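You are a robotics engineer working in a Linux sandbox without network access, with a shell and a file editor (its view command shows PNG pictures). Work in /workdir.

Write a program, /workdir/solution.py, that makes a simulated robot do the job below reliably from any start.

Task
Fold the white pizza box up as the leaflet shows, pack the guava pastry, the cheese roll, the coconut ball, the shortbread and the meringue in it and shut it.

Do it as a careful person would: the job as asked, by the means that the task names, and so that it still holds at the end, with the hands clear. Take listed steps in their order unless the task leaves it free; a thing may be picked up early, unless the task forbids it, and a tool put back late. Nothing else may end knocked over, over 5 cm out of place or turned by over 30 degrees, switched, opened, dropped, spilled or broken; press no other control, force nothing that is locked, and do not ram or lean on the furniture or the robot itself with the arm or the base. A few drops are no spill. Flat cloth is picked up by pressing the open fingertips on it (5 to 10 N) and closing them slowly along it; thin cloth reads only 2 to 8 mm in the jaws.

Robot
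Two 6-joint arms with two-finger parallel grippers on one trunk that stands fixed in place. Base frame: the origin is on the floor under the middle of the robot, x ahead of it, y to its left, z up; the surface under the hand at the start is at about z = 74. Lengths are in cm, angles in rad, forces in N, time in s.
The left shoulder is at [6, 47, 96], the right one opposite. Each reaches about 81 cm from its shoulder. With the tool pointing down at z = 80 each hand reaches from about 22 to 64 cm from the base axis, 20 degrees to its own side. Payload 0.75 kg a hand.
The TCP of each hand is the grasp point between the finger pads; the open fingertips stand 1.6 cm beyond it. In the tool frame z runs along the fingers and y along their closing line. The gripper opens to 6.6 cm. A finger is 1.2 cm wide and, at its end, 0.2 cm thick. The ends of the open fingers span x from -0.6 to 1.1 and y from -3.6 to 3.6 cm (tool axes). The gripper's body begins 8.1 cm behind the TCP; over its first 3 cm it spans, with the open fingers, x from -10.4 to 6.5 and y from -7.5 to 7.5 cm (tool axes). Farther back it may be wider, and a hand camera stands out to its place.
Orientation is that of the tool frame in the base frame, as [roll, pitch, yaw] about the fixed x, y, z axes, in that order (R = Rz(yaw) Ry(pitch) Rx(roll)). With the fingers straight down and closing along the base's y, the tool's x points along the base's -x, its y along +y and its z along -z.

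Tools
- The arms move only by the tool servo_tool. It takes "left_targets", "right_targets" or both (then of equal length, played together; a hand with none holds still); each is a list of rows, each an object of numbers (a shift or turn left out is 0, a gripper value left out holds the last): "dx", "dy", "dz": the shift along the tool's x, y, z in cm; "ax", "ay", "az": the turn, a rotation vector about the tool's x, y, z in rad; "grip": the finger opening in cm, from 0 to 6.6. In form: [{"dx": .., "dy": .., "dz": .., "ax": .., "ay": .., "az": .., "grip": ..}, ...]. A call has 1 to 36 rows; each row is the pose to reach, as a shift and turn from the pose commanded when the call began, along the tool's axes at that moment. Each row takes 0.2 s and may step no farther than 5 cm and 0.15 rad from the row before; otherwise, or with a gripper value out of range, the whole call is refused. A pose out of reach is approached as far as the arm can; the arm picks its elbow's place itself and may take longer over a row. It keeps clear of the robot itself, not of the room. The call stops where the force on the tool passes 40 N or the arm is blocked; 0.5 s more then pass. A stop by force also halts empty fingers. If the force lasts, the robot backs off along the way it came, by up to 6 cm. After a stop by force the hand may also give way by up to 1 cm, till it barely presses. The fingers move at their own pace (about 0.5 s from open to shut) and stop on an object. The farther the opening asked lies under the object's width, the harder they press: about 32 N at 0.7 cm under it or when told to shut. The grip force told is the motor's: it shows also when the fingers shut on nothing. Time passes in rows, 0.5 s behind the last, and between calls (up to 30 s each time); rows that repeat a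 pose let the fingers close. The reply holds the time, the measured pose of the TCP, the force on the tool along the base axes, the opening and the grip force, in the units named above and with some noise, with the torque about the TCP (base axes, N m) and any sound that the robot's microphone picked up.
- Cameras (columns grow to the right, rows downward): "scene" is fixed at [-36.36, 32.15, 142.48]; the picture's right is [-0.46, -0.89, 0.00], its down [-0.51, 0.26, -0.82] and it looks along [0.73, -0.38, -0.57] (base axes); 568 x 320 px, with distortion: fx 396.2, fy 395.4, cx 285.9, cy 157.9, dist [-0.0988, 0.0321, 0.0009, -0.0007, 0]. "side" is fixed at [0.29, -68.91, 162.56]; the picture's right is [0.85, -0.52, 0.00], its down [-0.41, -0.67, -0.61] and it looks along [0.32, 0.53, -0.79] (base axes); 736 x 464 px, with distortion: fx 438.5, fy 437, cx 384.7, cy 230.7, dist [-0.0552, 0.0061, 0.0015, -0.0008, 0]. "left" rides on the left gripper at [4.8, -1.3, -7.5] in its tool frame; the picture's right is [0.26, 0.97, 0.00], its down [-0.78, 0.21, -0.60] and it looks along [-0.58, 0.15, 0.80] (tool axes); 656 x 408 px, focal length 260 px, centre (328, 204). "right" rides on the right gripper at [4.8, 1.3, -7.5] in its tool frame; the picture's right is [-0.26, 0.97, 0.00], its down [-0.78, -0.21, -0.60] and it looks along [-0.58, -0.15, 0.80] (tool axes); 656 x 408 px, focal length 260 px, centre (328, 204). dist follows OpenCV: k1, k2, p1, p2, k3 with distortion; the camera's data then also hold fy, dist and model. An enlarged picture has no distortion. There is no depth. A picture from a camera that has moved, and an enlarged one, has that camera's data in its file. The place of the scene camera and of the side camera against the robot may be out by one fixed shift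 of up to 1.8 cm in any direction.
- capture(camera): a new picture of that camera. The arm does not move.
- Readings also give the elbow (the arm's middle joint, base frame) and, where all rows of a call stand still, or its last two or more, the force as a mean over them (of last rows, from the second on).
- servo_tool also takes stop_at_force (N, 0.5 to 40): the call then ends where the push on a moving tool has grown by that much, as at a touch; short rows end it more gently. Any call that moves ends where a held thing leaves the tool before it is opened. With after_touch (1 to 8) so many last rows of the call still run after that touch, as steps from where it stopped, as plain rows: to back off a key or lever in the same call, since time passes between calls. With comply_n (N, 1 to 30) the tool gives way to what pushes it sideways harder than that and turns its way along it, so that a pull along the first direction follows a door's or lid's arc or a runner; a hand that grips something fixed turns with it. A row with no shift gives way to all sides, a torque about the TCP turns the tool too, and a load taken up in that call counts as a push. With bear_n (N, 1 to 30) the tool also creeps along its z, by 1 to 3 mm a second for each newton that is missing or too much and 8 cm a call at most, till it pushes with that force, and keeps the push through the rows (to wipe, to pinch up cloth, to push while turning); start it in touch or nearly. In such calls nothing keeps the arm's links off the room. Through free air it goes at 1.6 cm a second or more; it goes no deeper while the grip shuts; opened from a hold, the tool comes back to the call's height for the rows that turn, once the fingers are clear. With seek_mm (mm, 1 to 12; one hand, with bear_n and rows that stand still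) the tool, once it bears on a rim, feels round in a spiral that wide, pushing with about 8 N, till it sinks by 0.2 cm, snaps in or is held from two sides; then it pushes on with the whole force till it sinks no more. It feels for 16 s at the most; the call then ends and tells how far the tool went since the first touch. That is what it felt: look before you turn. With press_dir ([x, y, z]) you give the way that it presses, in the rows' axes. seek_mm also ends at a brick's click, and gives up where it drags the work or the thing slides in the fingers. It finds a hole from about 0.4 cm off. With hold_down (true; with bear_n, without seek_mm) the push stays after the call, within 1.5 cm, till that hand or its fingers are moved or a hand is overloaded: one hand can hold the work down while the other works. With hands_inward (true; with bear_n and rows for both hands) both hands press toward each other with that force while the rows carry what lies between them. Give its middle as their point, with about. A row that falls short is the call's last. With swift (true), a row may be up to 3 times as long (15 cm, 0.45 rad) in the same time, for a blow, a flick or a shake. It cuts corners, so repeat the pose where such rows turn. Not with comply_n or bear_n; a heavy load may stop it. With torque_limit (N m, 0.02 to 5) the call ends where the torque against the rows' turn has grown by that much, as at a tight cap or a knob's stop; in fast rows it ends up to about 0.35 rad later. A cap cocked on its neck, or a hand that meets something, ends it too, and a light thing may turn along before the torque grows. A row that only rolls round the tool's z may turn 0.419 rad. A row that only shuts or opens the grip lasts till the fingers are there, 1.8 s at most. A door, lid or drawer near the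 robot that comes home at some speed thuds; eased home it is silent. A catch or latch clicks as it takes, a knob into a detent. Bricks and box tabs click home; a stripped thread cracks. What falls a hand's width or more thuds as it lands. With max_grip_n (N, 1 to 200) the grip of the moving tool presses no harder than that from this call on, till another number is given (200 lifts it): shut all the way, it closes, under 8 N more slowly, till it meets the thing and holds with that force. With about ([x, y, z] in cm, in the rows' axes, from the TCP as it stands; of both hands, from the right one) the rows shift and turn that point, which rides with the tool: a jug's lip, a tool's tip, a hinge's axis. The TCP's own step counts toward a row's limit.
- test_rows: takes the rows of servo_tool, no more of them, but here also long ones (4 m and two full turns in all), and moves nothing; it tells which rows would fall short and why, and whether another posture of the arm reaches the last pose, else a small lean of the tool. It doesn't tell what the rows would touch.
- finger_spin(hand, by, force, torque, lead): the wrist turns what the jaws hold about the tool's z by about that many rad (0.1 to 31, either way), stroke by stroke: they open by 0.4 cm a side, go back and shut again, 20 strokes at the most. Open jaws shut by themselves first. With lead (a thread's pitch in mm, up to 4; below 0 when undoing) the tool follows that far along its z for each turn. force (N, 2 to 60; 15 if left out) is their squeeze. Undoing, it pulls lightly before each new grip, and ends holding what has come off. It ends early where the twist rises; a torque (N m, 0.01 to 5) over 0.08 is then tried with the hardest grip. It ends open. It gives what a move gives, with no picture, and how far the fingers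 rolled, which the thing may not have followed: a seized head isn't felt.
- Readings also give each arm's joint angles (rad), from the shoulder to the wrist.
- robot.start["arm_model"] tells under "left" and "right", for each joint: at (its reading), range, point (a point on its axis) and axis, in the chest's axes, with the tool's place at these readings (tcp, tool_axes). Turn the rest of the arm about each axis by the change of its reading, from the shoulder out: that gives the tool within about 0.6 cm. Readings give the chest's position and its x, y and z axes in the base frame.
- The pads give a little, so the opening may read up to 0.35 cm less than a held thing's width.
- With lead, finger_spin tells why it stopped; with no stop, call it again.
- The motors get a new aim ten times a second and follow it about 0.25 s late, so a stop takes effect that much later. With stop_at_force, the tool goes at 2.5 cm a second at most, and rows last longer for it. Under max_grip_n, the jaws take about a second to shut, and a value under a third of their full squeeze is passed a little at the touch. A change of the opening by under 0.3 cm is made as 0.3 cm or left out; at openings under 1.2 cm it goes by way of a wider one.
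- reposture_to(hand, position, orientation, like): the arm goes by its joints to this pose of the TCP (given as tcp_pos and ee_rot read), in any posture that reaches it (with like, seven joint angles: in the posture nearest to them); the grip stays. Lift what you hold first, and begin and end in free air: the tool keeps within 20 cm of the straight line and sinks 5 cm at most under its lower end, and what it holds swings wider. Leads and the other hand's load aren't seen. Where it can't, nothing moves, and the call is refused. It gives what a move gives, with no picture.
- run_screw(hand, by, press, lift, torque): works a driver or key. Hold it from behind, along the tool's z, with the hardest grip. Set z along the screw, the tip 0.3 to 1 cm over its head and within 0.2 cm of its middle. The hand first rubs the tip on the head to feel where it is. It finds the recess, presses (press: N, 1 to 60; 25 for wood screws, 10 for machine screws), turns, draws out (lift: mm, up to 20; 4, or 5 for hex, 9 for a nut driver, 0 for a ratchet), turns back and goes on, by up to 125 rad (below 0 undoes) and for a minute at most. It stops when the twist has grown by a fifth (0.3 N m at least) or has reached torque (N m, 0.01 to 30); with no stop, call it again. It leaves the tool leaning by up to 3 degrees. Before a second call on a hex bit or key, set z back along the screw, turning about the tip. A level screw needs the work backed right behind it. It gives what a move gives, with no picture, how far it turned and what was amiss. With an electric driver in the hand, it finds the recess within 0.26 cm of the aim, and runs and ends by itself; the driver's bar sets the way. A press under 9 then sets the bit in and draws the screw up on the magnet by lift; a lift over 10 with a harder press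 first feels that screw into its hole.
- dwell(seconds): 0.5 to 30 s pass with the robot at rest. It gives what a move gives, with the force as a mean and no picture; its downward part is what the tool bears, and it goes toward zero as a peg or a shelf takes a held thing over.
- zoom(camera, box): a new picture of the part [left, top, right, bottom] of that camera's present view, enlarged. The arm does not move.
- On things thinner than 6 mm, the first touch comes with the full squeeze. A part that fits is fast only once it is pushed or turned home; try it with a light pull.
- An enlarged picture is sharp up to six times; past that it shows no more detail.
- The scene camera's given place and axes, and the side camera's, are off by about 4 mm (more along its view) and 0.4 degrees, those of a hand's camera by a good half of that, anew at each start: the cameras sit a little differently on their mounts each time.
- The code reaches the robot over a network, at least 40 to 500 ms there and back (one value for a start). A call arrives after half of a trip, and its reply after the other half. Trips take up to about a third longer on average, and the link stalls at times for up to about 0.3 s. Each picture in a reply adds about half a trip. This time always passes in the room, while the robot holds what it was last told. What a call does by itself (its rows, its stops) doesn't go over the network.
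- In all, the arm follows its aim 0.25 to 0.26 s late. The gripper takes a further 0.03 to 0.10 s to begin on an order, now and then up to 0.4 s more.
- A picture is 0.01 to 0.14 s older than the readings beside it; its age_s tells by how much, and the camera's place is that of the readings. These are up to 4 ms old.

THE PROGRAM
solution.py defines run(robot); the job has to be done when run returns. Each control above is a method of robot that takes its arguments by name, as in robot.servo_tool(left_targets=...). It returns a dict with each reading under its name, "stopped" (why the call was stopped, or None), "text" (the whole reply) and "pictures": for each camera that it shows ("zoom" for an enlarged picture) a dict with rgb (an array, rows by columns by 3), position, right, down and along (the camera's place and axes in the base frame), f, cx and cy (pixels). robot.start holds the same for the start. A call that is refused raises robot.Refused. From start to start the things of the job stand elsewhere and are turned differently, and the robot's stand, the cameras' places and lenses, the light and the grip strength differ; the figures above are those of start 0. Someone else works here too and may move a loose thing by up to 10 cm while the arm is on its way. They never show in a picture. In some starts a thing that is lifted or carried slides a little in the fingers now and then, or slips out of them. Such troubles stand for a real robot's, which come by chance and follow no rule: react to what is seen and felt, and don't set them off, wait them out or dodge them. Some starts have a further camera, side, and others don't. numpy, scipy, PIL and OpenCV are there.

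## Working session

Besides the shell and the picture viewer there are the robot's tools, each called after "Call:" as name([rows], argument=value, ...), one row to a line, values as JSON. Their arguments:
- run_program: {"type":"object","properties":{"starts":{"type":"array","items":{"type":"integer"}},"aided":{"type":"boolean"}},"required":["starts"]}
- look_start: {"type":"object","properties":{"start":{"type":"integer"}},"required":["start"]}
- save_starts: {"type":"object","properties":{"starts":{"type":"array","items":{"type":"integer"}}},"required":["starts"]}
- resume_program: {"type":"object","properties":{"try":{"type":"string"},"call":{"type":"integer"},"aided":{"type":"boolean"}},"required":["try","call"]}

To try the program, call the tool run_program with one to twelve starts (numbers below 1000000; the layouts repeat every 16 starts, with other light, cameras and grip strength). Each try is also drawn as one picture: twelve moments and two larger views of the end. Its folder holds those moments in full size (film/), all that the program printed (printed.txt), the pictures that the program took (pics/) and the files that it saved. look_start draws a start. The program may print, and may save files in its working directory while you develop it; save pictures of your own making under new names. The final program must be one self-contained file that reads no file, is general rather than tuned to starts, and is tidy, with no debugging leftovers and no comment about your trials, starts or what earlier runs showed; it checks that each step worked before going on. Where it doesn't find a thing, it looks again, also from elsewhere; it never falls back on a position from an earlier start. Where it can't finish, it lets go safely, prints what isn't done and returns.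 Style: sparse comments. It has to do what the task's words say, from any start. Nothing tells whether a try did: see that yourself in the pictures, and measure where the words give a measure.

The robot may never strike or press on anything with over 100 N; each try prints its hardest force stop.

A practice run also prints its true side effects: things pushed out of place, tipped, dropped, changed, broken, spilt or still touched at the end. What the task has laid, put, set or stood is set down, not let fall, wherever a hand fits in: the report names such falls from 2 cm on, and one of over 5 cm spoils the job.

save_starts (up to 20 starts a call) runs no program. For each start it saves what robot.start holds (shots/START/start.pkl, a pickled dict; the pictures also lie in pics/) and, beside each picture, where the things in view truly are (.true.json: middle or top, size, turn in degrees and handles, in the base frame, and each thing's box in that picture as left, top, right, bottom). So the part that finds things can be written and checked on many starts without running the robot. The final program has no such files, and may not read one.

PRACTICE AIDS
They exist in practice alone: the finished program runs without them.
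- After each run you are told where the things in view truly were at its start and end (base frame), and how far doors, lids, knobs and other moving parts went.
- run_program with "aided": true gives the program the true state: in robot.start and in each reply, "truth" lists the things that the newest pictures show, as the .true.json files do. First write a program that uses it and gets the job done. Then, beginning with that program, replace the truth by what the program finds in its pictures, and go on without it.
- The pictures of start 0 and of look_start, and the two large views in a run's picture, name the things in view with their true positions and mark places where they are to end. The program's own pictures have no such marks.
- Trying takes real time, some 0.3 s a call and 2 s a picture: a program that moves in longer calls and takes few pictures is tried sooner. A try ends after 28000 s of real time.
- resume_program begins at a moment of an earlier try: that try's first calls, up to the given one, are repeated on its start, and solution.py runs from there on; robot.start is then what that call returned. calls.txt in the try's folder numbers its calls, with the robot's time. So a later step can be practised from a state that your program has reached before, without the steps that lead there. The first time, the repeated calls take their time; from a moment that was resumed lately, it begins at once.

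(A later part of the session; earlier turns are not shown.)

```bash
cd /workdir/dev; cat pack.py
```

```text
from lid import *
from pastry import *

INSIDE = np.array([[-9.9, -8.5], [9.9, 7.7]])
PLACES = np.array([(x, y) for x in (-6.2, 0, 6.2) for y in (3.4, -4.2)])
SPOTS = np.stack(np.meshgrid(np.arange(-7.7, 7.8, 0.7), np.arange(-6.3, 5.7, 0.7)), -1).reshape(-1, 2)
LEANS = (0, 10, 18, 25, 31, 37, 43)
CARRYING, GENTLE = 6.0, 3.0


class Relief:
    """The heights of the box and the pastries, widened by a margin."""
    CELL, CORNER = 0.2, np.array([0.0, -100.0])

    def __init__(self, box, folds, pastries, margin):
        self.z = np.zeros((500, 800), np.float32)
        for name, F in list(panel_frames(folds).items())[1:]:
            poly, (n, d) = np.array(PANELS[name][3]), PRISMS[name]
            P = np.stack(np.meshgrid(*(np.arange(a, b, 0.12) for a, b in zip(poly.min(0), poly.max(0))), (-0.13, 0.13)), -1).reshape(-1, 3)
            P = apply(box @ F, P[(P @ n.T < d + 0.01).all(1)])
            np.maximum.at(self.z, self.cells(P), P[:, 2] - TABLE)
        for name, place in pastries.items():
            for ring in pastry_points(name, place).reshape(-1, len(COMPASS), 3):
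                top = cv2.fillConvexPoly(np.zeros_like(self.z), np.c_[self.cells(ring)[::-1]].astype(np.int32), ring[0, 2] - TABLE + 0.5)
                self.z = np.maximum(self.z, top)
        k = 2 * round(margin / self.CELL) + 1
        self.z = cv2.dilate(self.z, cv2.getStructuringElement(cv2.MORPH_ELLIPSE, (k, k)))
        self.z += margin * (self.z > 0)

    def cells(self, P):
        ij = np.clip(((P[..., :2] - self.CORNER) / self.CELL).round().astype(int), 0, np.array(self.z.shape) - 1)
        return ij[..., 0], ij[..., 1]

    def clears(self, P):
        return (P[..., 2] - TABLE > self.z[self.cells(P)]).all(-1)


def grasp(place, yaw, lean):
    """The hand's pose round a pastry, leaning back toward its camera."""
    R, rise = upright(yaw, lean, yaw + 180), 0.45 + 0.45 * np.sin(np.radians(lean))
    return frame(R, np.array([*place[:2], TABLE + FOOT + rise]) + 0.5 * R[:, 2] * [1, 1, 0])


def hand_points(T, opening):
    return apply(T, np.vstack([HULL[::2], fingers(opening)]))


class Packer(Shutter):
    def __init__(self, robot):
        super().__init__(robot)
        self.loose, self.packed, self.last, self.vacated = {}, {}, {}, []

    def pastries(self, but=None):
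        B = self.box()
        inside = {n: np.r_[apply(B, [*p[:2], 0])[:2], p[2] + self.x[BOX][2]] for n, p in self.packed.items()}
        return {n: p for n, p in {**self.loose, **inside}.items() if n != but}

    def reliefs(self, but):
        return [Relief(self.box(), self.folds, self.pastries(but), margin) for margin in (0.2, 0.5, 0.9)]

    def picks(self, side, name, lean, reliefs):
        """Yaws at which a hand can take a pastry, each with a cost."""
        width, length, radius = PASTRIES[name][:3]
        place, arm = self.loose[name], self.arms[side]
        period, found = 10 if 2 * radius == length else 90 if width == length else 180, {}
        for turn in range(0, 360, 10):
            yaw, askew = np.degrees(place[2]) + 90 + turn, min(turn % period, -turn % period)
            T = grasp(place, yaw, lean)
            room = askew <= 20 and arm.slack(T) > 0.8 and sum(r.clears(hand_points(T, min(WIDE, width + 1.8))) for r in reliefs)
            if room and self.reaches(side, T) and self.reaches(side, raised(T, CARRYING)):
                found[yaw] = 0.8 * (3 - room) + 0.3 * max(0, 3 - arm.slack(T)) + askew ** 2 / 300
        return found

    def puts(self, name, lean, reliefs):
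        """Places and yaws at which a pastry can be let go in the box, cheapest first."""
        width, B, found = PASTRIES[name][0], self.box(), []
        free = [p for p in PLACES if all(np.linalg.norm(p - q[:2]) > 3.5 for q in self.packed.values())]
        away = np.linalg.norm(SPOTS[:, None] - (free or PLACES), axis=2).min(1)
        spots = apply(B, np.c_[SPOTS, 0 * away]) * [1, 1, 0]
        for yaw in np.degrees(self.x[BOX][2]) + np.arange(0, 360, 15):
            body = pastry_points(name, (0, 0, np.radians(yaw - 90)))
            P = np.vstack([hand_points(grasp((0, 0), yaw, lean), width + 0.9), body + 0.1 * UP])
            flat = (body @ B[:3, :3])[:, :2]
            fits = np.flatnonzero(((SPOTS + flat.min(0) > INSIDE[0]) & (SPOTS + flat.max(0) < INSIDE[1])).all(1))
            for relief, cost in zip(reliefs, (3, 0.7, 0)):
                fits = fits[relief.clears(spots[fits, None] + P[P[:, 2] < TABLE + 15])]
                found += [(cost + 0.6 * away[i] ** 1.5, spots[i], yaw) for i in fits]
        return sorted(found, key=lambda f: f[0])

    def first_put(self, side, lean, puts):
        """The cheapest of these puts that a hand reaches."""
        for cost, spot, yaw in puts:
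            T = grasp(spot, yaw, lean)
            slack = self.arms[side].slack(T)
            if slack > 1.2 and self.reaches(side, T) and self.reaches(side, raised(T, CARRYING)):
                return cost + (0.08 * min(slack, 12) if side == 'left' else 0.8), spot, yaw
        return None

    def plan_carry(self, name, relay=None):
        """The best hand, lean and yaw to take a pastry with, and where and at what yaw to put it."""
        reliefs, plans = self.reliefs(name), []
        for lean in LEANS:
            if plans and min(p[0] for p in plans) < 0.07 * lean:
                break
            picks = {side: self.picks(side, name, lean, reliefs) for side in CAL}
            if relay is not None:
                puts = [(0, relay, yaw) for yaw in range(0, 360, 15)
                        if reliefs[1].clears(np.vstack([hand_points(grasp(relay, yaw, lean), WIDE), pastry_points(name, (*relay, np.radians(yaw - 90)))]))]
            else:
                puts = self.puts(name, lean, reliefs) if any(picks.values()) else []
            for side in filter(picks.get, CAL):
                put = self.first_put(side, lean, puts)
                if put:
                    more, yaw = min((c + abs((y - put[2] + 180) % 360 - 180) / 200, y) for y, c in picks[side].items())
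                    plans.append((put[0] + more + 0.07 * lean, side, lean, yaw, *put[1:]))
        return min(plans, key=lambda p: p[0])[1:] if plans else None

    def spot(self, view):
        """Note the pastries that a picture shows, in the box or outside it."""
        seen = spot_pastries(view, self.camera(view))
        for name, place in list(seen.items()):
            known = [n for n, p in self.pastries().items() if np.linalg.norm(place[:2] - p[:2]) < 2]
            if place[3] > 0.22 and known:
                if name not in known:
                    del seen[name]
                continue
            for other, p in self.pastries().items():
                if other == name or np.linalg.norm(place[:2] - p[:2]) < 2:
                    self.loose.pop(other, None), self.packed.pop(other, None)
            P = apply(inv(self.box()), pastry_points(name, place))[:, :2]
            if ((P > INSIDE[0] - 0.6) & (P < INSIDE[1] + 0.6)).all():
                self.packed[name] = np.r_[P.mean(0), place[2] - self.x[BOX][2]]
            else:
                self.loose[name] = place[:3]
            self.last[name] = place[:2]
        self.note_seen(view.side, seen)
        return seen

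    def note_seen(self, side, seen):
        pass

    def look_at(self, side, point, turn=0.0, distance=31.0):
        """Point a hand's camera at a place on the table, if the arm can."""
        x, y = np.array(point) - self.arms[side].point[1][:2]
        yaw = np.degrees(np.arctan2(y, x))
        for lean in (0, 12, 24):
            R = upright(yaw + turn, lean, yaw + 180)
            T = frame(R, np.array([*point, TABLE]) - R @ (MOUNT[side][:3, 3] - TIP + distance * np.array([-0.29, -0.04 * MOUNT[side][1, 3], 0.96])))
            if self.arms[side].slack(T) > 3 and self.reaches(side, T):
                self.use(side)
                self.hop(side, T, WIDE, 18)
                return True
        return False

    def find_pastries(self):
        """Look over the table, and in and round the box, until every pastry is accounted for."""
        middle = self.x[BOX][:2]
        places = [('left', p) for n, p in self.last.items() if n not in self.pastries()]
        places += [('left', p) for p in ((40, 20), (47, 11), (32, 20), (56, 18), middle + [0, 13])]
        places += [('right', middle + d) for d in ((0, 0), (-2, 12), (14, 4), (16, -14), (-4, -22))]
        for turn, distance in ((0, 31), (70, 27), (-70, 24)):
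            for side, point in places:
                if len(self.pastries()) == len(PASTRIES):
                    return
                if self.look_at(side, point, turn, distance):
                    self.spot(self.shot(side))

    def close_in(self, side, name, lean, yaw, trust):
        """Stand over a pastry and measure it. Gives the pose to grasp it in, or None if it isn't there."""
        first = self.loose[name]
        period = np.pi / (1 + (name == 'guava pastry')) if 2 * PASTRIES[name][2] != PASTRIES[name][1] else 1e-3

        def aim():
            turned = (self.loose[name][2] - first[2] + period / 2) % period - period / 2
            return grasp(self.loose[name], yaw + np.degrees(turned), lean), abs(turned)

        for back in (9.0, 4.8, 9.0):
            self.hop(side, aim()[0] @ frame(p=[0, 0, -back]), WIDE, 8 * (back > 5))
            seen = name in self.spot(self.shot(side))
            if not seen and back > 5 and not trust:
                self.loose.pop(name, None)
            if name not in self.loose or np.linalg.norm((self.loose[name] - first)[:2]) > 2 or aim()[1] > 0.3:
                return None
            if seen and back < 5:
                break
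        return aim()[0]

    def reach_down(self, side, above, T, opening=None):
        self.move(side, [(above, opening)], 2)
        self.learn(side)
        return self.move(side, [(above, opening), (T, opening)], 1.2)

    def set_down(self, side, T):
        arm = self.arms[side]
        self.reach_down(side, raised(T, 1.5), T)
        held = arm.opening > 1.2
        opening = min(WIDE, arm.opening + 0.9)
        self.note('down', side)
        self.move(side, [(T, opening)] * 3 + [(raised(T, 2), opening), (raised(T, CARRYING), opening)], 1.5)
        self.load = None
        return held

    def put_back(self):
        self.hop(self.load, raised(self.origin, CARRYING), None, CARRYING)
        self.set_down(self.load, self.origin)

    def carry(self, name, plan, trust, relay=False):
        side, lean, take, spot, yaw = plan
        arm, (width, length, *_) = self.arms[side], PASTRIES[name]
        self.use(side)
        T = self.close_in(side, name, lean, take, trust)
        if T is None or not self.reaches(side, T):
            return
        self.reach_down(side, T @ frame(p=[0, 0, -3.5]), T, min(WIDE, width + 1.8))
        self.move(side, [(T, 0)] * 11, max_grip_n=GENTLE)
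        self.note('taken', side)
        origin = self.loose.pop(name)
        if not 1.2 < arm.opening < min(6.3, width + 1.3):
            self.move(side, [(T, WIDE)] * 3 + [(raised(T, CARRYING), WIDE)])
            return
        self.move(side, [(raised(T, 1), 0), (raised(T, CARRYING), 0)], 1.5)
        self.load, self.origin = side, T
        for attempt in range(4):
            if arm.opening > 1.2:
                self.hop(side, self.above(side, raised(grasp(spot, yaw, lean), CARRYING), 6 * (attempt == 2)), None, CARRYING)
            self.note('carried', side)
            if arm.opening < 1.2:
                self.load = None
                return
            B = self.box()
            if not relay and not self.glance([self.shot(side)], drift=0.5):
                continue
            moved = np.linalg.norm(gap(B, self.box()) * [1, 1, 0, 0, 0, 10]) > 1.2
            if not moved:
                place = self.box() @ inv(B) @ grasp(spot, yaw, lean)
                if self.set_down(side, place) and not relay:
                    self.packed[name] = np.r_[apply(inv(B), [*spot[:2], 0])[:2], np.radians(yaw - 90) - self.x[BOX][2]]
                    self.vacated.append(origin[:2])
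                self.hop(side, self.above(side, raised(place, CARRYING), 4), WIDE)
                self.spot(self.shot(side))
                return
            put = self.first_put(side, lean, self.puts(name, lean, self.reliefs(name)))
            if put is None:
                break
            _, spot, yaw = put
        self.put_back()
        self.park('left')
        self.overview()

    def check_packed(self):
        """Look into the box; a pastry that doesn't show there is looked for outside."""
        seen = set()
        for turn in (0, 60, -60):
            if seen != set(PASTRIES) and self.look_at('right', self.x[BOX][:2], turn, 29) and self.see():
                seen |= set(self.spot(self.seen[0]))
        doubtful = {n: self.packed.pop(n) for n in set(self.packed) - seen}
        self.find_pastries()
        self.packed.update({n: p for n, p in doubtful.items() if n not in self.pastries()})
        return not self.loose

    def pack(self):
        tries = dict.fromkeys(PASTRIES, 0)
        for _ in range(22):
            if len(self.packed) == len(PASTRIES) and self.check_packed():
                return
            self.find_pastries()
            shoulder = self.arms['left'].point[1][:2]
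            names = sorted(self.loose, key=lambda n: -max(60, np.linalg.norm(self.loose[n][:2] - shoulder)) - PASTRIES[n][1] + 3 * tries[n])
            name, plan = next(((n, p) for n in names for p in [self.plan_carry(n)] if p), (None, None))
            relay = plan is None
            if relay:
                spots = sorted(self.vacated, key=lambda p: np.linalg.norm(p - self.arms['right'].point[1][:2]))
                name, plan = next(((n, p) for n in names for s in spots[:3] if np.linalg.norm(s - self.loose[n][:2]) > 4
                                   for p in [self.plan_carry(n, s)] if p), (None, None))
            if plan is None:
                break
            self.note(f'plan {name} {plan[:2]} {plan[2]:.0f} {plan[4]:.0f} {np.round(plan[3][:2], 1)}')
            self.carry(name, plan, tries[name] % 2 == 1, relay)
            tries[name] += 1
        if len(self.packed) < len(PASTRIES):
            raise Unfinished('not packed: ' + ', '.join(n for n in PASTRIES if n not in self.packed))
```

```bash
cd /workdir/dev; cat roll.py; cat rig.py
```

```text
from fold import *

GRASP, TURN, PRESS, STANDING = 4.0, 7.0, -5.5, 82.0
ROLLING = (35.0, -21.0)
LATCHED = {'front': 90, 'top': 85, 'inner': 95, 'side+': 89.5, 'side-': 89.5, 'fear+': 89.5, 'fear-': 89.5}
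LEFT_VIEWS = (((-3, 19, 19), -90, 13, 110), ((-4, 13, 16), -20, 15, 120), ((-4, 8, 14), 60, 32, 120),
              ((-5, 13, 12), -90, 25, 115), ((-5, 12, 12), -150, 25, 115), ((-5, 9, 12), -90, 35, 120))


class Roller(Folder):
    def look_over(self, guesses=({},), drift=1.0, yaw=0):
        self.use('right')
        self.hop('right', self.box() @ frame(upright(yaw), (-1, 1, 19) if yaw else (-3, 5, 17)), WIDE, 14)
        return self.see(guesses, drift)

    def learn_left(self):
        """Learn the left arm's errors from looks at the box, which must lie still between the right hand's looks."""
        for _ in range(3):
            self.look_over(yaw=90)
            self.look_over(drift=0.02)
            x, P, good = self.x.copy(), self.P.copy(), 0
            self.park('right')
            for p, *turn in LEFT_VIEWS:
                T = self.box() @ frame(upright(*turn), p)
                if self.arms['left'].slack(T) > 3.5 and self.reaches('left', T):
                    self.hop('left', T, WIDE, 14)
                    views = [self.shot('left')]
                    good += self.best_fit(views, self.rivals()) if good else self.search(views, turn=12, moved=False)
                    self.note('learn', 'left')
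            self.park('left')
            self.hop('right', self.lookout('front'), WIDE, 14)
            if good > 1 and self.best_fit([self.shot('right')], self.rivals()):
                return
            self.store(x, P)
        raise Unfinished('the left hand does not see the box')

    def poke(self, box, fold, clear=0.0, force=0.0):
        """The left hand's shut tips on the inner wall, with the front wall upright and the rest folded this far."""
        share = self.folds['top'] / max(1.0, self.folds['top'] + self.folds['inner'])
        top = min(fold * share, 95) if share > 0.5 else max(self.folds['top'], fold - 130)
        F = panel_frames({'front': 88, 'top': top, 'inner': fold - top})['inner']
        normal = -F[:3, 2]
        R = upright(-90, np.interp(fold, [60, 135], [42, 28]), np.interp(fold, [60, 135], [115, 128]))
        off = THICK / 2 + abs(normal @ R[:, :2]) @ [0.5, 0.2] + clear
        T = frame(R, apply(F, [PRESS, 18.9, 0]) + off * normal)
        return box @ T, 0.0, np.r_[box[:3, :3] @ (-force * (normal if fold < 95 else UP)), 0, 0, 0]

    def on_roll(self, box, clear=0.0, force=0.0):
        """The left hand's shut tips on top of the rolled wall."""
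        return box @ frame(upright(-90, 28, 128), (PRESS, 8.95, 5.25 + clear)), 0.0, np.r_[box[:3, :3] @ [0, -0.33, -1] * force, 0, 0, 0]

    def holding(self, S, depth, tilt, front=STANDING, **more):
        chain = [('front', front)] + [(n, self.folds[n]) for n in CURL]
        return S(depth, tilt, min(WIDE, span(chain, depth, tilt) - 0.1), **more)

    def stand_front_up(self, S):
        """Close the outer finger on the front wall till it stands, then lean the hand out of the inner wall's way."""
        rest, chain = min(self.folds['front'], 69), self.chain('front')
        across = outer_face(chain)[:, 0]
        d = min(max(2.6, 0.6 - across.min()), WIDE - 0.3 - span(chain))
        entry = np.clip((WIDE - across.max() - across.min()) / 2, d - 0.8, d)
        path = [S(entry, 0, WIDE, lift=1.2), S(d, 0, WIDE, lift=1), S(d, 0, WIDE, lift=0.1), S(d, 0, WIDE, down=19, inward=3)]
        most = np.interp(d, [2.6, 3.8], [47, 40])
        for angle in np.linspace(rest, STANDING, 9):
            x, z = outer_face([('front', angle)] + chain[1:])[-1]
            tilt = np.clip(0.9 * (angle - rest), np.degrees(np.arctan2(-x - d, z)) - 9, most)
            path.append(self.holding(S, d, tilt, angle, down=20, inward=4))
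        path += [self.holding(S, d, t, down=20, inward=4) for t in np.linspace(tilt, most, int((most - tilt) / 9) + 2)[1:]]
        self.hop('right', S(entry, 0, WIDE, lift=10)[0], WIDE, 10)
        ok = self.move('right', path, 2, 0.1, max_grip_n=15)
        self.note('raised')
        return ok, d, most

    def press_inner(self, S, depth, tilt):
        """Work the inner wall down over the ears in short strokes; if they jam it, try the front wall at other angles."""
        B, arm = S.box, self.arms['left']
        self.hop('left', self.poke(B, 45, 6)[0], 0, 16)
        self.move('left', [self.poke(B, 45, 1)] + [self.poke(B, f, force=2) for f in (55, 65, 75, 85)], 0.8)
        self.note('poke 85', 'left')
        for more, force in ((0, 6), (6, 8), (-6, 8), (10, 10), (-10, 10), (3, 12)):
            self.move('right', [self.holding(S, depth, tilt, STANDING + more, down=20, inward=4)])
            for low in (106, 110, 113, 114) if more else (98, 102, 106, 110, 112):
                self.move('left', [self.poke(B, low, force=4)] * 2 + [self.poke(B, 88 + 0.65 * (low - 98))] * 2, 0.8)
            self.note('dither', 'left')
            self.move('left', [self.poke(B, f, force=k) for f, k in ((105, 4), (112, 5), (118, force), (118, force))], 0.6)
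            self.note('poke 120', 'left')
            if arm.pose()[2, 3] < self.poke(B, 118)[0][2, 3] + 0.8:
                self.move('left', [(arm.pose(), 0, np.r_[-4 * UP, 0, 0, 0])])
                return True
        return False

    def step_round(self, S, depth, tilt):
        """While the left hand holds the inner wall down, bring the right up past its edge and look."""
        aside = Stance(S.box, (TURN, 9.65), (0, 1))
        self.move('right', [self.holding(S, depth, tilt, lift=0.4)]
                  + [S(d, min(t, tilt), WIDE, lift=0.5) for d, t in ((3.9, 42), (4.4, 32), (5.0, 18), (5.6, 6), (5.85, 0))]
                  + [aside(d, 0, WIDE, lift=h) for d, h in ((5.85, 0.7), (5.85, 4.3), (5.4, 5.5), (4.5, 7.5))], 1.5, 0.09)
        self.learn('right')
        self.note('regrasp')
        tops = (96, 55) if self.folds['top'] > self.folds['inner'] else (50, 15)
        bent = [dict(zip(LATCHED, (88, t, total - t, 89, 89, 90, 90))) for total in (105, 120, 135) for t in tops]
        self.loosen(0.8, 0.05)
        if not self.best_fit([self.shot('right')], self.rivals(bent + [self.curls(0)[0] | {'front': a} for a in (35, 60)]), least=15):
            self.store(*self.rivals(bent[2:3])[0])
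        return self.folds['front'] > 74 and sum(self.folds[n] for n in ('front', *CURL)) > 180

    def turn_down(self):
        """Push the inner wall's face down and home with one fingertip, the other one behind the front wall."""
        S, start = Stance(self.box(), (TURN, 9.65), (0, 1)), np.array([self.folds[n] for n in ('front', *CURL)])

        def at(total, clear=0.0, down=0.0):
            front = np.interp(total, [start.sum(), 240], [start[0], 89])
            top = max(start[1], total - front - 120)
            F = panel_frames({'front': front, 'top': top, 'inner': total - front - top})['inner']
            _, y, z = apply(F, [0, np.interp(total, [215, 240], [18.6, 19.4]), -THICK / 2])
            return S(9.65 - y, 0, 9.75 - y + np.clip(z + clear - 3, 0, 0.7), lift=z - THICK + clear, down=down)

        self.move('right', [at(start.sum(), 2.5), at(start.sum(), 0.3), at(start.sum() + 5, down=5)], 1.2, max_grip_n=200)
        self.note('on face')
        self.back_off('left', 8)
        self.move('right', [at(total, down=6) for total in np.arange(start.sum() + 10, 241, 5)] + [S(3.1, 0, 3.25, lift=0.3, down=k) for k in (6, 0)], 0.6)
        self.note('turned')
        return S

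    def squeeze_roll(self, S):
        """Pinch the two walls together; rocking the hand helps the tabs over the floor."""
        arm = self.arms['right']
        for k in range(15):
            w = arm.opening
            if w < 1.05 or w > 3.8 or np.linalg.norm(self.error('right')[:3]) > 1.4:
                break
            tilt = 2 if k % 3 == 2 else min(14, 5 + 3 * (k % 3) + 2 * (k // 3))
            self.move('right', [S(w - 0.3, tilt, w, lift=0.25, grip=max(0, w - 1.0))] * 3, 0.6)
            self.note('squeeze')
        return 0.55 < arm.opening < 1.05

    def seat_tabs(self, S):
        """Pinch and ease so that the tabs drop into their slots; if they don't click, press the roll down as well."""
        for force in (0, 20, 25, 28):
            if force:
                self.move('left', [self.on_roll(S.box, k) for k in (2, 0.5)] + [self.on_roll(S.box, 0, force)] * 3, 1.0)
                self.note(f'top {force}', 'left')
            for squeeze in (200, 7, 5, 12) if force else (200, 7):
                self.move('right', [S(0.75, 4, 0.85, lift=0.3, grip=0)] * 7, max_grip_n=squeeze)
                self.note(f'squeezed {squeeze}')
                self.move('right', [S(1.0, 3, 1.3, lift=0.4)] * 3)
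                self.note('eased')
                if self.clicks:
                    break
            if force:
                self.move('left', [self.on_roll(S.box, k) for k in (0, 2)], 1.0)
            if self.clicks:
                return

    def roll_once(self):
        arm, self.clicks = self.arms['right'], 0
        S = Stance(self.box(), (GRASP, 9.65), (0, 1))
        ok, depth, tilt = self.stand_front_up(S)
        if not (ok and self.press_inner(S, depth, tilt)):
            self.back_off('left', 9 * ok)
            self.step_off(S, [self.holding(S, depth, t, down=15) for t in (tilt, 30, 15)] * ok + [S(depth, 5, WIDE, down=12)], depth)
        elif self.step_round(S, depth, tilt):
            S = self.turn_down()
            if self.squeeze_roll(S):
                self.seat_tabs(S)
            self.back_off('left', 4)
            way = ((1.2, 2, 0.8), (2, 3.5, 1), (3, WIDE, 1)) if self.clicks else ((3, 4, 1), (3.8, WIDE, 2), (3.8, WIDE, 5))
            self.move('right', [S(d, 0, max(w, arm.opening), lift=h) for d, w, h in way] + [S(3.5, 0, WIDE, lift=10)], 1.5)
        else:
            self.back_off('left', 9)
        self.note('free')
        self.park('left')

    def can_roll(self, box):
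        S, aside = (Stance(box, (x, 9.65), (0, 1)) for x in (GRASP, TURN))
        return (all(self.reaches('right', aside(d, 0, WIDE, lift=h)[0]) for d in (3, 5.85) for h in (0, 7.5))
                and all(self.reaches('left', self.poke(box, *p)[0]) for p in ((45, 6), (45, 0), (85, -1), (100, -1), (118, -1.5), (118, 4)))
                and all(self.reaches('right', S(*p, lift=h)[0]) for *p, h in ((2.6, 0, WIDE, 10), (2.6, 0, WIDE, 0), (2.6, 47, 5, 0))))

    def roll_in(self):
        """Raise the front wall and roll its inner half over the ears until its tabs click."""
        for attempt in range(4):
            for name in ('side-', 'side+'):
                handle = self.folds[name] < 77 and self.handle([name], self.x[BOX])
                if handle and (name == 'side-' or self.can_roll(self.box())):
                    self.carry_box(*handle, None)
            if not self.make_room(ROLLING, self.can_roll):
                raise Unfinished('there is no room to roll the front wall in')
            if 'left' not in self.learnt:
                self.learn_left()
                self.learnt.add('left')
            self.stand_over(lambda: self.lookout('front'), height=11)
            before = self.folds
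            self.fixed -= set(LATCHED)
            self.roll_once()
            if self.clicks:
                self.fix(LATCHED)
                return self.look_over(drift=1.5)
            curls = (before['top'], before['inner']), (50, 0), (72, 0), (72, 22), (72, 45), (50, 60), (20, 78)
            sprung = [dict(zip(LATCHED, (f, *curl, 84, 84, e, e))) for f, e in ((36, 68), (54, 80)) for curl in curls]
            self.inspect([self.facing(FLAPS['front'][0], 90), self.lookout('front'), self.facing(FLAPS['front'][0], 135)],
                         sprung + [LATCHED], ['front'], 2, 11)
            self.note('sprung')
            if sum(self.folds[n] for n in ('front', *CURL)) > 260:
                return self.fix(LATCHED)
        raise Unfinished('the front wall does not click in')
from paint import *
import re
import time

FOLDS = [n for n in PANELS if n != 'base']
CAL = {'right': slice(0, 15), 'left': slice(15, 30)}
BOX, FOLD = slice(30, 33), slice(33, 33 + len(FOLDS))


def sample(img, uv):
    uv = uv.astype(np.float32)
    return cv2.remap(img, uv[..., 0], uv[..., 1], cv2.INTER_LINEAR, borderMode=cv2.BORDER_REPLICATE)


def finger_edges(opening):
    rows = []
    a, b = np.array([0.8, opening / 2 + 0.015, 1.6]), np.array([-0.21, opening / 2 + 0.015, 1.6])
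    for s in (1, -1):
        for p, d, u in ((a, b - a, np.linspace(0.25, 0.75, 6)),
                        (b, [-1.747, 0.471, -5], np.linspace(0.08, 0.85, 14)),
                        (a + [0, 0.15, 0], [0.989, 2.234, -5], np.linspace(0.08, 0.6, 12))):
            rows.append(np.c_[p + np.outer(u, d), np.tile(d, (len(u), 1))] * [1, s, 1, 1, s, 1])
    return np.vstack(rows)


def finger_mask(view, mount, opening, loaded=False):
    mask = np.zeros((view.h, view.w), np.uint8)
    if loaded:
        uv = view.project(mount, [(x, y * opening / 2, z) for x in (-3, 3.6) for y in (-1, 1) for z in (-0.8, 2)])
        cv2.fillConvexPoly(mask, cv2.convexHull(uv.astype(np.int32)), 1)
    for s in (1, -1):
        pts = [(x, s * (opening / 2 + y), z) for z, xs, ys in
               ((1.6, (-0.21, 0.8), (0, 0.2)), (-3.0, (-1.85, 1.75), (0.4, 2.3)),
                (-5.0, (-2.7, 2.5), (0.6, 3.1)), (-7.5, (-2.7, 2.0), (0.6, 3.1)))
               for x in xs for y in ys]
        uv = np.clip(view.project(mount, pts), -3000, 3000)
        cv2.fillConvexPoly(mask, cv2.convexHull(uv.astype(np.int32)), 1)
    return cv2.dilate(mask, np.ones((7, 7), np.uint8))


class Edges:
    """Edge strengths of a picture along given normals."""

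    def __init__(self, view):
        rgb = cv2.GaussianBlur(view.rgb.astype(np.float32), (0, 0), 0.7)
        white = rgb.min(2)
        top = np.percentile(white, 98)
        self.view = view
        self.white = (white / top).astype(np.float32)
        dark = (rgb.max(2) < 0.3 * top).astype(np.uint8)
        dark = cv2.morphologyEx(dark, cv2.MORPH_OPEN, np.ones((7, 7), np.uint8))
        self.hidden = np.float32(view.hidden | cv2.dilate(dark, np.ones((3, 3), np.uint8)))

    def profile(self, uv, n, kind, reach):
        s = np.arange(-reach - 2, reach + 2.01, 0.5)
        pts = uv[:, None] + s[None, :, None] * n[:, None]
        w = sample(self.white, pts)
        inner, outer = w[:, 2:-6], w[:, 6:-2]
        g = (inner - outer) / np.maximum(np.maximum(inner, outer), 0.4)
        g = np.where(kind[:, None] == 0, g, abs(g) * 2)
        seen = (sample(self.hidden, pts[:, 4:-4]) < 0.1) & self.view.inside(pts[:, 4:-4])
        return s[4:-4], np.where(seen & (w[:, :-8] > 0.3), np.minimum(g, 0.35) + 0.05 * g, 0)

    def match(self, uv, n, kind, reach):
        s, g = self.profile(uv, n, kind, reach)
        k = np.clip((g * np.exp(-0.5 * (s / reach) ** 2)).argmax(1), 1, len(s) - 2)
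        r = np.arange(len(k))
        wide = sample(self.white, uv[:, None] + (s[k][:, None] + np.arange(-2.5, 2.6, 0.5))[..., None] * n[:, None])
        slope = wide[:, :-1] - wide[:, 1:]
        slope = np.maximum(slope * np.sign(slope[:, 3:7].sum(1))[:, None], 0) ** 2 + 1e-9
        off = s[k] + slope @ np.arange(-2.25, 2.3, 0.5) / slope.sum(1)
        return off, g[r, k] > 0.08


class Rig:
    def __init__(self, robot):
        self.robot = robot
        self.arms = {s: Arm(s, robot.start) for s in CAL}
        self.x = np.zeros(FOLD.stop)
        arm = [0.02, 0.01, 0.01, 0.06, 0.06, 0.06] + [0.2] * 3 + [0.004] * 3
        self.P = np.diag(np.square(arm + [0.01, 0.01, 0.3] + arm + [1.0, 1.0, 0.3] + [1.5, 1.5, 0.05] + [0.1] * len(FOLDS)))
        self.reply = robot.start
        self.load = None
        self.clicks = 0
        self.mounted = set()

    def box(self, x=None):
        bx, by, turn = (self.x if x is None else x)[BOX]
        return frame(rv([0, 0, turn]), [bx, by, TABLE])

    @property
    def folds(self):
        return dict(zip(FOLDS, self.x[FOLD]))

    def expect(self, name, angle, spread):
        i = FOLD.start + FOLDS.index(name)
        self.x[i] = angle
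        self.P[i, :] = self.P[:, i] = 0
        self.P[i, i] = spread ** 2

    def loosen(self, shift, turn):
        self.P[BOX, BOX] += np.diag([shift, shift, turn]) ** 2

    def store(self, x, P):
        self.x, self.P = x, (P + P.T) / 2
        for s, arm in self.arms.items():
            arm.cal = x[CAL[s]]

    def eye(self, view, x):
        return inv(self.box(x)) @ self.arms[view.side].camera(x[CAL[view.side]], view.q)

    def camera(self, view):
        return self.box() @ self.eye(view, self.x)

    def shot(self, side):
        view, arm = View(self.robot.capture(camera=side)['pictures'][side]), self.arms[side]
        if side not in self.mounted and arm.opening > 6 and self.fit_mount(side, view):
            self.mounted.add(side)
        return self.label(side, view)

    def label(self, side, view):
        arm = self.arms[side]
        view.side, view.q = side, arm.q.copy()
        view.hidden = finger_mask(view, nudge(MOUNT[side], arm.cal[6:12]), arm.opening, self.load == side)
        view.edges, view.evidence = Edges(view), Evidence(view)
        return view

    def fit_mount(self, side, view):
        arm, part = self.arms[side], slice(CAL[side].start + 6, CAL[side].start + 12)
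        E = finger_edges(arm.opening)
        value = cv2.GaussianBlur(view.rgb.astype(np.float32).max(2), (0, 0), 0.6)
        d, prior = self.x[part].copy(), np.linalg.inv(self.P[part, part])
        for reach in (16, 8, 4, 3):
            def pixels(d, pts=E[:, :3]):
                return view.project(nudge(MOUNT[side], d), pts)
            uv = pixels(d)
            t = pixels(d, E[:, :3] + 0.01 * E[:, 3:]) - uv
            n = np.c_[t[:, 1], -t[:, 0]] / np.linalg.norm(t, axis=1)[:, None]
            core = np.repeat(pixels(d, [[0, s * (arm.opening / 2 + 0.5), -1] for s in (1, -1)]), len(E) // 2, 0)
            n *= np.sign(((uv - core) * n).sum(1))[:, None]
            s = np.arange(-reach - 1, reach + 1.01, 0.25)
            p = sample(value, uv[:, None] + s[None, :, None] * n[:, None])
            g = np.where(p[:, :-8] < 110, p[:, 8:] - p[:, :-8], 0)
            ok = (g.max(1) > 30) & view.inside(uv)
            target = uv + s[4:-4][g.argmax(1)][:, None] * n
            for _ in range(3):
                e = ((pixels(d) - target) * n).sum(1)
                J = np.stack([((pixels(d + h) - pixels(d)) * n).sum(1) / 1e-4 for h in 1e-4 * np.eye(6)], 1)
                scale = max(0.6, reach / 5)
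                w = ok / (scale ** 2 + e ** 2) * 0.3
                H = J.T @ (J * w[:, None]) + prior
                d = d - np.linalg.solve(H, J.T @ (w * e) + prior @ (d - self.x[part]))
        if (ok & (abs(e) < 1)).sum() < 30:
            return False
        self.x[part] = d
        self.P[part, part] = np.linalg.inv(H) + np.diag([0.03] * 3 + [0.0] * 3) ** 2
        self.store(self.x, self.P)
        return True

    def fit(self, views, guess, P, reaches):
        """Fit the box to pictures, from a guess; gives the new state, its covariance and how well it matches."""
        k, eyes = 6 * len(views), [self.eye(v, self.x) for v in views]
        m = k + len(FOLDS)

        def offsets(x):
            return np.concatenate([gap(e, self.eye(v, x)) for e, v in zip(eyes, views)])

        def unpack(y, i):
            return nudge(eyes[i], y[6 * i:6 * i + 6]), dict(zip(FOLDS, guess[FOLD] + y[k:]))

        G = np.zeros((m, len(self.x)))
        G[k:, FOLD] = np.eye(len(FOLDS))
        for i in np.r_[CAL[views[0].side], BOX]:
            G[:k, i] = offsets(self.x + 1e-5 * (np.arange(len(self.x)) == i)) / 1e-5
        S = G @ P @ G.T + np.diag(([0.04] * 3 + [0.0015] * 3) * len(views) + [0.3] * len(FOLDS)) ** 2
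        prior, y = np.linalg.inv(S), np.r_[offsets(guess), np.zeros(len(FOLDS))]
        free = [j for j in range(k, m) if S[j, j] > 0.5]

        def measure(i, view, reach):
            index, local, uv, n, kind = visible_edges(view, *unpack(y, i))
            if len(index) < 10:
                return np.zeros((0, m + 2))
            off, found = view.edges.match(uv, n, kind, reach)

            def misfit(y):
                pose, folds = unpack(y, i)
                return ((view.project(pose, place_samples(panel_frames(folds), index, local)) - uv) * n).sum(1) - off

            e, J = misfit(y), np.zeros((len(uv), m))
            for j in [*range(6 * i, 6 * i + 6), *free]:
                J[:, j] = (misfit(y + 1e-4 * np.eye(m)[j]) - e) / 1e-4
            return np.c_[e, found * np.where(kind == 0, 0.3, 0.15), J]

        for reach in reaches:
            rows = np.vstack([measure(i, view, reach) for i, view in enumerate(views)])
            if not len(rows):
                return None
            e, trust, J = rows[:, 0], rows[:, 1], rows[:, 2:]
            scale, step = max(0.7, reach / 4), np.zeros(m)
            for _ in range(5):
                w = trust / (1 + ((e + J @ step) / scale) ** 2) ** 2 / scale ** 2
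                H = J.T @ (J * w[:, None]) + prior
                step = -np.linalg.solve(H, J.T @ (w * e) + prior @ y)
            y, e = y + step, e + J @ step
        gain, surprise, folds = P @ G.T @ prior, y @ prior @ y, unpack(y, 0)[1]
        poses = [unpack(y, i)[0] for i in range(len(views))]
        scores, shares, missing = zip(*(v.evidence.weigh(Canvas(v).add(pose, folds)) for v, pose in zip(views, poses)))
        return dict(x=np.r_[self.x[:FOLD.start], guess[FOLD]] + gain @ y, P=P - gain @ (S - np.linalg.inv(H)) @ gain.T, before=P,
                    score=sum(scores) - 3 * surprise, share=np.mean(shares), missing=sum(missing, []), surprise=surprise,
                    count=((trust > 0) & (abs(e) < 1.5)).sum(), poses=poses, folds=folds)

    def plan(self, arm, path, speed=2.5, spin=0.11):
        """Rows of joint angles, opening and push through (pose, opening[, push]) points."""
        rows, q, last, grip, push = [], arm.aim, arm.pose(arm.aim), arm.grip, arm.push
        for T, opening, *more in path:
            d = gap(last, T)
            load = more[0] if more else np.zeros(6)
            opening = grip if opening is None else opening
            n = max(1, int(np.ceil(max(np.linalg.norm(d[:3]) / speed, np.linalg.norm(d[3:]) / spin,
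                                       np.linalg.norm((load - push)[:3]) / 7) - 0.01)))
            u0 = 0.0
            for end in np.arange(1, n + 1) / n:
                while u0 < end:
                    u = end
                    ahead, miss = arm.solve(nudge(last, d * u), q)
                    parts = np.ceil(abs(ahead - q).max() / (1.6 * spin))
                    if parts > 1:
                        u = u0 + (end - u0) / parts
                        ahead, miss = arm.solve(nudge(last, d * u), q)
                    if miss > 0.1 or not arm.allows(ahead) or len(rows) > 400:
                        raise OutOfReach(f'{arm.side} hand: {T[:3, 3].round(1)}')
                    q, u0 = ahead, u
                    rows.append((q, grip + (opening - grip) * u, push + (load - push) * u))
            last, grip, push = T, opening, load
        return rows

    def targets(self, arm, rows):
        """Rows for the robot, each joint led by its friction band and by the push wanted."""
        out, before = [], np.eye(4)
        for q, grip, push in rows:
            lead = arm.lead(q, push)
            arm.way = np.clip(arm.way + (q + lead - arm.aim - arm.led) / np.radians(0.15), -1, 1)
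            T = arm.chain(q + lead + arm.bias + arm.band * arm.way)[0]
            arm.aim, arm.grip, arm.push, arm.led = q, grip, push, lead
            step = gap(before, inv(arm.sent) @ T)
            before = nudge(before, step / max(1.0, np.linalg.norm(step[:3]) / 4.9, np.linalg.norm(step[3:]) / 0.147))
            out.append(dict(zip(('dx', 'dy', 'dz', 'ax', 'ay', 'az', 'grip'), map(float, [*gap(np.eye(4), before), np.clip(grip, 0, 6.6)]))))
        return out + out[-1:], arm.sent @ before

    def send(self, plans, onward=True, **options):
        """Play joint rows. A stop relaxes both arms; if card merely slid out of the jaws, they go on."""
        first, total = 0, max(len(p) for p in plans.values())
        while first < total:
            holds = {s: [(a.aim, a.grip, a.push)] * 2 for s, a in self.arms.items() if s not in plans and a.push.any()}
            calls = {s: self.targets(self.arms[s], [rows[min(k, len(rows) - 1)] for k in range(first, min(first + 34, total))])
                     for s, rows in plans.items()}
            self.reply = self.robot.servo_tool(**{s + '_targets': c[0] for s, c in calls.items()}, **options)
            self.clicks += self.reply['text'].count('click')
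            for side, arm in self.arms.items():
                arm.read(self.reply)
                arm.sent = calls[side][1] if side in calls else arm.sent
            if not self.reply['stopped'] and 'out of reach' not in self.reply['text']:
                first += 34
                continue
            for side in self.arms if self.reply['stopped'] else plans:
                self.arms[side].settle()
            slid = re.search(r'row (\d+) .*held thing left', self.reply['text'])
            if slid and holds:
                self.send(holds)
            if not (slid and onward):
                return False
            first = max(first + 1, min(first + int(slid[1]), first + 34, total - 2))
        return True

    def move(self, side, path, speed=2.5, spin=0.11, **options):
        return self.send({side: self.plan(self.arms[side], path, speed, spin)}, **options)

    def route(self, side, poses, opening=None, straight=True):
        """Straight lines or the joints' own arcs through free air, the wrist turning within its range."""
        arm = self.arms[side]
        path, q = [], arm.aim
        for T in poses:
            goal = arm.posture(T)
            if goal is None:
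                raise OutOfReach(f'{side} hand: {T[:3, 3].round(1)}')
            p0 = arm.pose(q)[:3, 3]
            n = int(abs(goal - q)[3:].max() / 0.5 if straight else abs(goal - q).max() / 0.1) + 1
            for u in np.arange(1, n + 1) / n:
                P = arm.pose(q + u * (goal - q))
                path.append((frame(P[:3, :3], p0 + u * (T[:3, 3] - p0)) if straight else P, opening))
            q = goal
        return path

    def travel(self, side, poses, opening=None, speed=3.8):
        arm = self.arms[side]
        try:
            rows = self.plan(arm, self.route(side, poses, opening), speed, 0.125)
        except OutOfReach:
            rows = self.plan(arm, self.route(side, poses, opening, False), speed, 0.125)
        ok = self.send({side: rows})
        if ok:
            self.learn(side)
        return ok

    def learn(self, side):
        """In free air, what is left between aim and reading is the servo's own error."""
        arm = self.arms[side]
        for j in range(6):
            h = np.array([1.0, arm.way[j]])
            P = arm.doubt[j] + np.diag(np.radians([0.08, 0.02]) ** 2)
            gain = P @ h / (h @ P @ h + np.radians(0.12) ** 2)
            arm.bias[j], arm.band[j] = [arm.bias[j], arm.band[j]] + gain * (arm.aim[j] - arm.q[j])
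            arm.doubt[j] = P - np.outer(gain, h @ P)
        arm.band = np.clip(arm.band, 0.001, 0.02)

    def error(self, side):
        arm = self.arms[side]
        return gap(arm.pose(arm.aim), arm.pose())


class OutOfReach(Exception):
    pass
```

```bash
cd /workdir; cat rl.py lg.py; cat dev/tracing.py; ls runs | tail -30
```

```text
import sys,re
# compact roll timeline: tag:front/top/inner
for run in sys.argv[1:]:
    run,*rng=run.split('@'); a,b=map(int,rng[0].split('-')) if rng else (0,9999)
    out=[]; on=False; bel={'front':0,'top':0,'inner':0}; last=None; tr={}
    for l in open(f'/workdir/runs/{run if "_" in run else "051_start"+run}/log.txt'):
        if l.startswith('DONE folding the ears') or rng: on=True
        if l.startswith('DONE rolling'): out.append('DONE'); break
        m=re.search(r'#(\d+)',l)
        if not on or not m or not a<=int(m.group(1))<=b: continue
        kv=dict(re.findall(r' ([a-z]+[+-]?)=([-0-9!]+)',l))
        if l.startswith('   ok'):
            for k in bel: bel[k]=kv[k].split('!')[0] if k in kv else bel[k]
            continue
        if l.startswith(' '): continue
        tag=l.split('#')[0].strip().replace(' ','')
        if tag.startswith(('close','dither','learn','eased','carried')) and 'click' not in l: continue
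        if tag.startswith(('raised','tilt','sweep','flat')): out.append(('\n  ' if tag=='raised' else '')+f'#{m.group(1)}[{"/".join(map(str,bel.values()))}]')
        s=f"{kv.get('front',0)}/{kv.get('top',0)}/{kv.get('inner',0)}"
        if tag.startswith('squeezed') and last==(s,): continue
        last=(s,); w=re.search(r' w([-0-9.]+)/',l).group(1)
        e=max(int(kv.get('fear+',0)),int(kv.get('fear-',0)))
        out.append(f'{tag[:2]+re.sub("[^0-9]","",tag[4:]) if not tag.startswith("sweep") else "sw"}:{s}'+(f'e{e}' if e>104 else '')+(f'w{float(w):.1f}' if tag.startswith('sq') else '')+('CLICK' if 'click' in l and 'heard' in l else ''))
    o=[]
    for i,t in enumerate(out):
        if t.startswith('sq:') and all(u.startswith('sq:') for u in out[i-1:i+2]) and i%6: continue
        if t.startswith('sq') and not t.startswith('sq:') and out[i-1].startswith('sq') and not out[i-1].startswith('sq:') and 'CL' not in t: continue
        o.append(t)
    print(run,' '.join(o))
import sys,re
run,a,b=sys.argv[1],int(sys.argv[2]),int(sys.argv[3]); keep=sys.argv[4].split(',') if len(sys.argv)>4 else None; skip=sys.argv[5].split(',') if len(sys.argv)>5 else []
n=0
for l in open(f'/workdir/runs/{run}/log.txt'):
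    m=re.search(r'#(\d+)',l); n=int(m.group(1)) if m else n
    if not a<=n<=b or any(l.strip().startswith(k) for k in skip): continue
    l=l.rstrip()
    if keep: l=re.sub(r' ([a-z]+)([+-]?)=[-0-9!]+',lambda m:m.group(0) if m.group(1) in keep else '',l)
    l=re.sub(r' t\d+ ',' ',l); l=re.sub(r'\) \([^)]*\) e',') e',l) if re.search(r'w-?0\.0',l) else l
    l=l.replace('-0.0','0').replace(' 0.0 0.0)',')').replace(' 0.1 0.0)',')').replace('0.0','0'); l=re.sub(r' +',' ',l)
    print(l[:230])
from dbg import *
import dbg
def traced(cls):
    class T(cls):
        def note(s,tag,side='right'): dbg._state(s,tag,side); s.keep()
        def note_seen(s,side,seen):
            T={t['name']:t for t in s.reply.get('truth',[])}; b=tbox(s.reply.get('truth',[])); o=s.x[BOX][:2]-b[0][:2] if b else getattr(s,'o',np.zeros(2)); s.o=o
            log(f'   spot {side[0]} #{s.robot.n}',' | '.join(f'{n[:3]}{"*"*(n in s.packed)} ({p[0]:.1f} {p[1]:.1f} {np.degrees(p[2]):.0f}) m{p[3]:.2f}'+(' e(%.1f %.1f)'%tuple(p[:2]-o-T[n]['centre'][:2]) if n in T else '') for n,p in seen.items()))
        def keep(s):
            if isinstance(s.robot,Counted):
                d={k:v for k,v in s.__dict__.items() if k not in('robot','seen','reply','shots')}
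                pickle.dump((s.robot.n,d),open(f'ck_{s.robot.n}.pkl','wb'))
        def best_fit(s,views,guesses,*a,**k):
            view=views[-1]; side=view.side; x0=s.x.copy(); P0=s.P.copy(); ok=super().best_fit(views,guesses,*a,**k); f=s.seen[1]; tr=s.reply.get('truth',[]); b=tbox(tr); tf=tfolds(tr)
            if f:
                fo=dict(zip(FOLDS,f['x'][FOLD])); e=f['x'][BOX]-b[0] if b else np.zeros(3)
                log(f'   {"ok" if ok else "NO"} {side[0]} #{s.robot.n} n{f["count"]} s{f["share"]:.2f} u{f["surprise"]:.0f} at({f["x"][BOX][0]:.1f} {f["x"][BOX][1]:.1f} {np.degrees(f["x"][BOX][2]):.1f}) off({e[0]:.1f} {e[1]:.1f} {np.degrees(e[2]):.1f})',' '.join(f'{k}={v:.0f}'+(f'!{tf[k]:.0f}' if k in tf and abs(tf[k]-v)>3 else '') for k,v in fo.items() if abs(v-x0[FOLD][FOLDS.index(k)])>1.5 or f['before'][FOLD,FOLD][FOLDS.index(k)].max()>20 or abs(tf.get(k,v)-v)>3))
            else: log('   NO fit')
            pickle.dump(dict(side=side,rgb=cv2.imencode('.jpg',view.rgb,[cv2.IMWRITE_JPEG_QUALITY,97])[1],K=view.K,x=x0,P=P0,q=view.q,w=s.arms[side].opening,truth=tr,guesses=guesses[:40],fixed=set(s.fixed),load=s.load,more=[(cv2.imencode('.jpg',v.rgb,[cv2.IMWRITE_JPEG_QUALITY,97])[1],v.q) for v in views[:-1]],args=(a,k)),open(f'look_{s.robot.n}.pkl','wb'))
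            return ok
    return T
def guard(f):
    import traceback; t=time.time(); log('begin',time.strftime('%T'))
    try: f()
    except (Exception,Timeout): log(traceback.format_exc()[-900:])
    log('end',time.strftime('%T'),round(time.time()-t),'cpu',round(time.process_time()))
045_start8
046_start3
047_start3
048_start3
049_start3
050_start3
051_start32
051_start34
051_start35
051_start36
051_start37
051_start38
051_start39
051_start41
051_start44
051_start45
051_start46
051_start47
052_start48
052_start49
052_start50
052_start51
052_start52
052_start53
052_start55
052_start57
052_start60
052_start61
052_start62
052_start63
```

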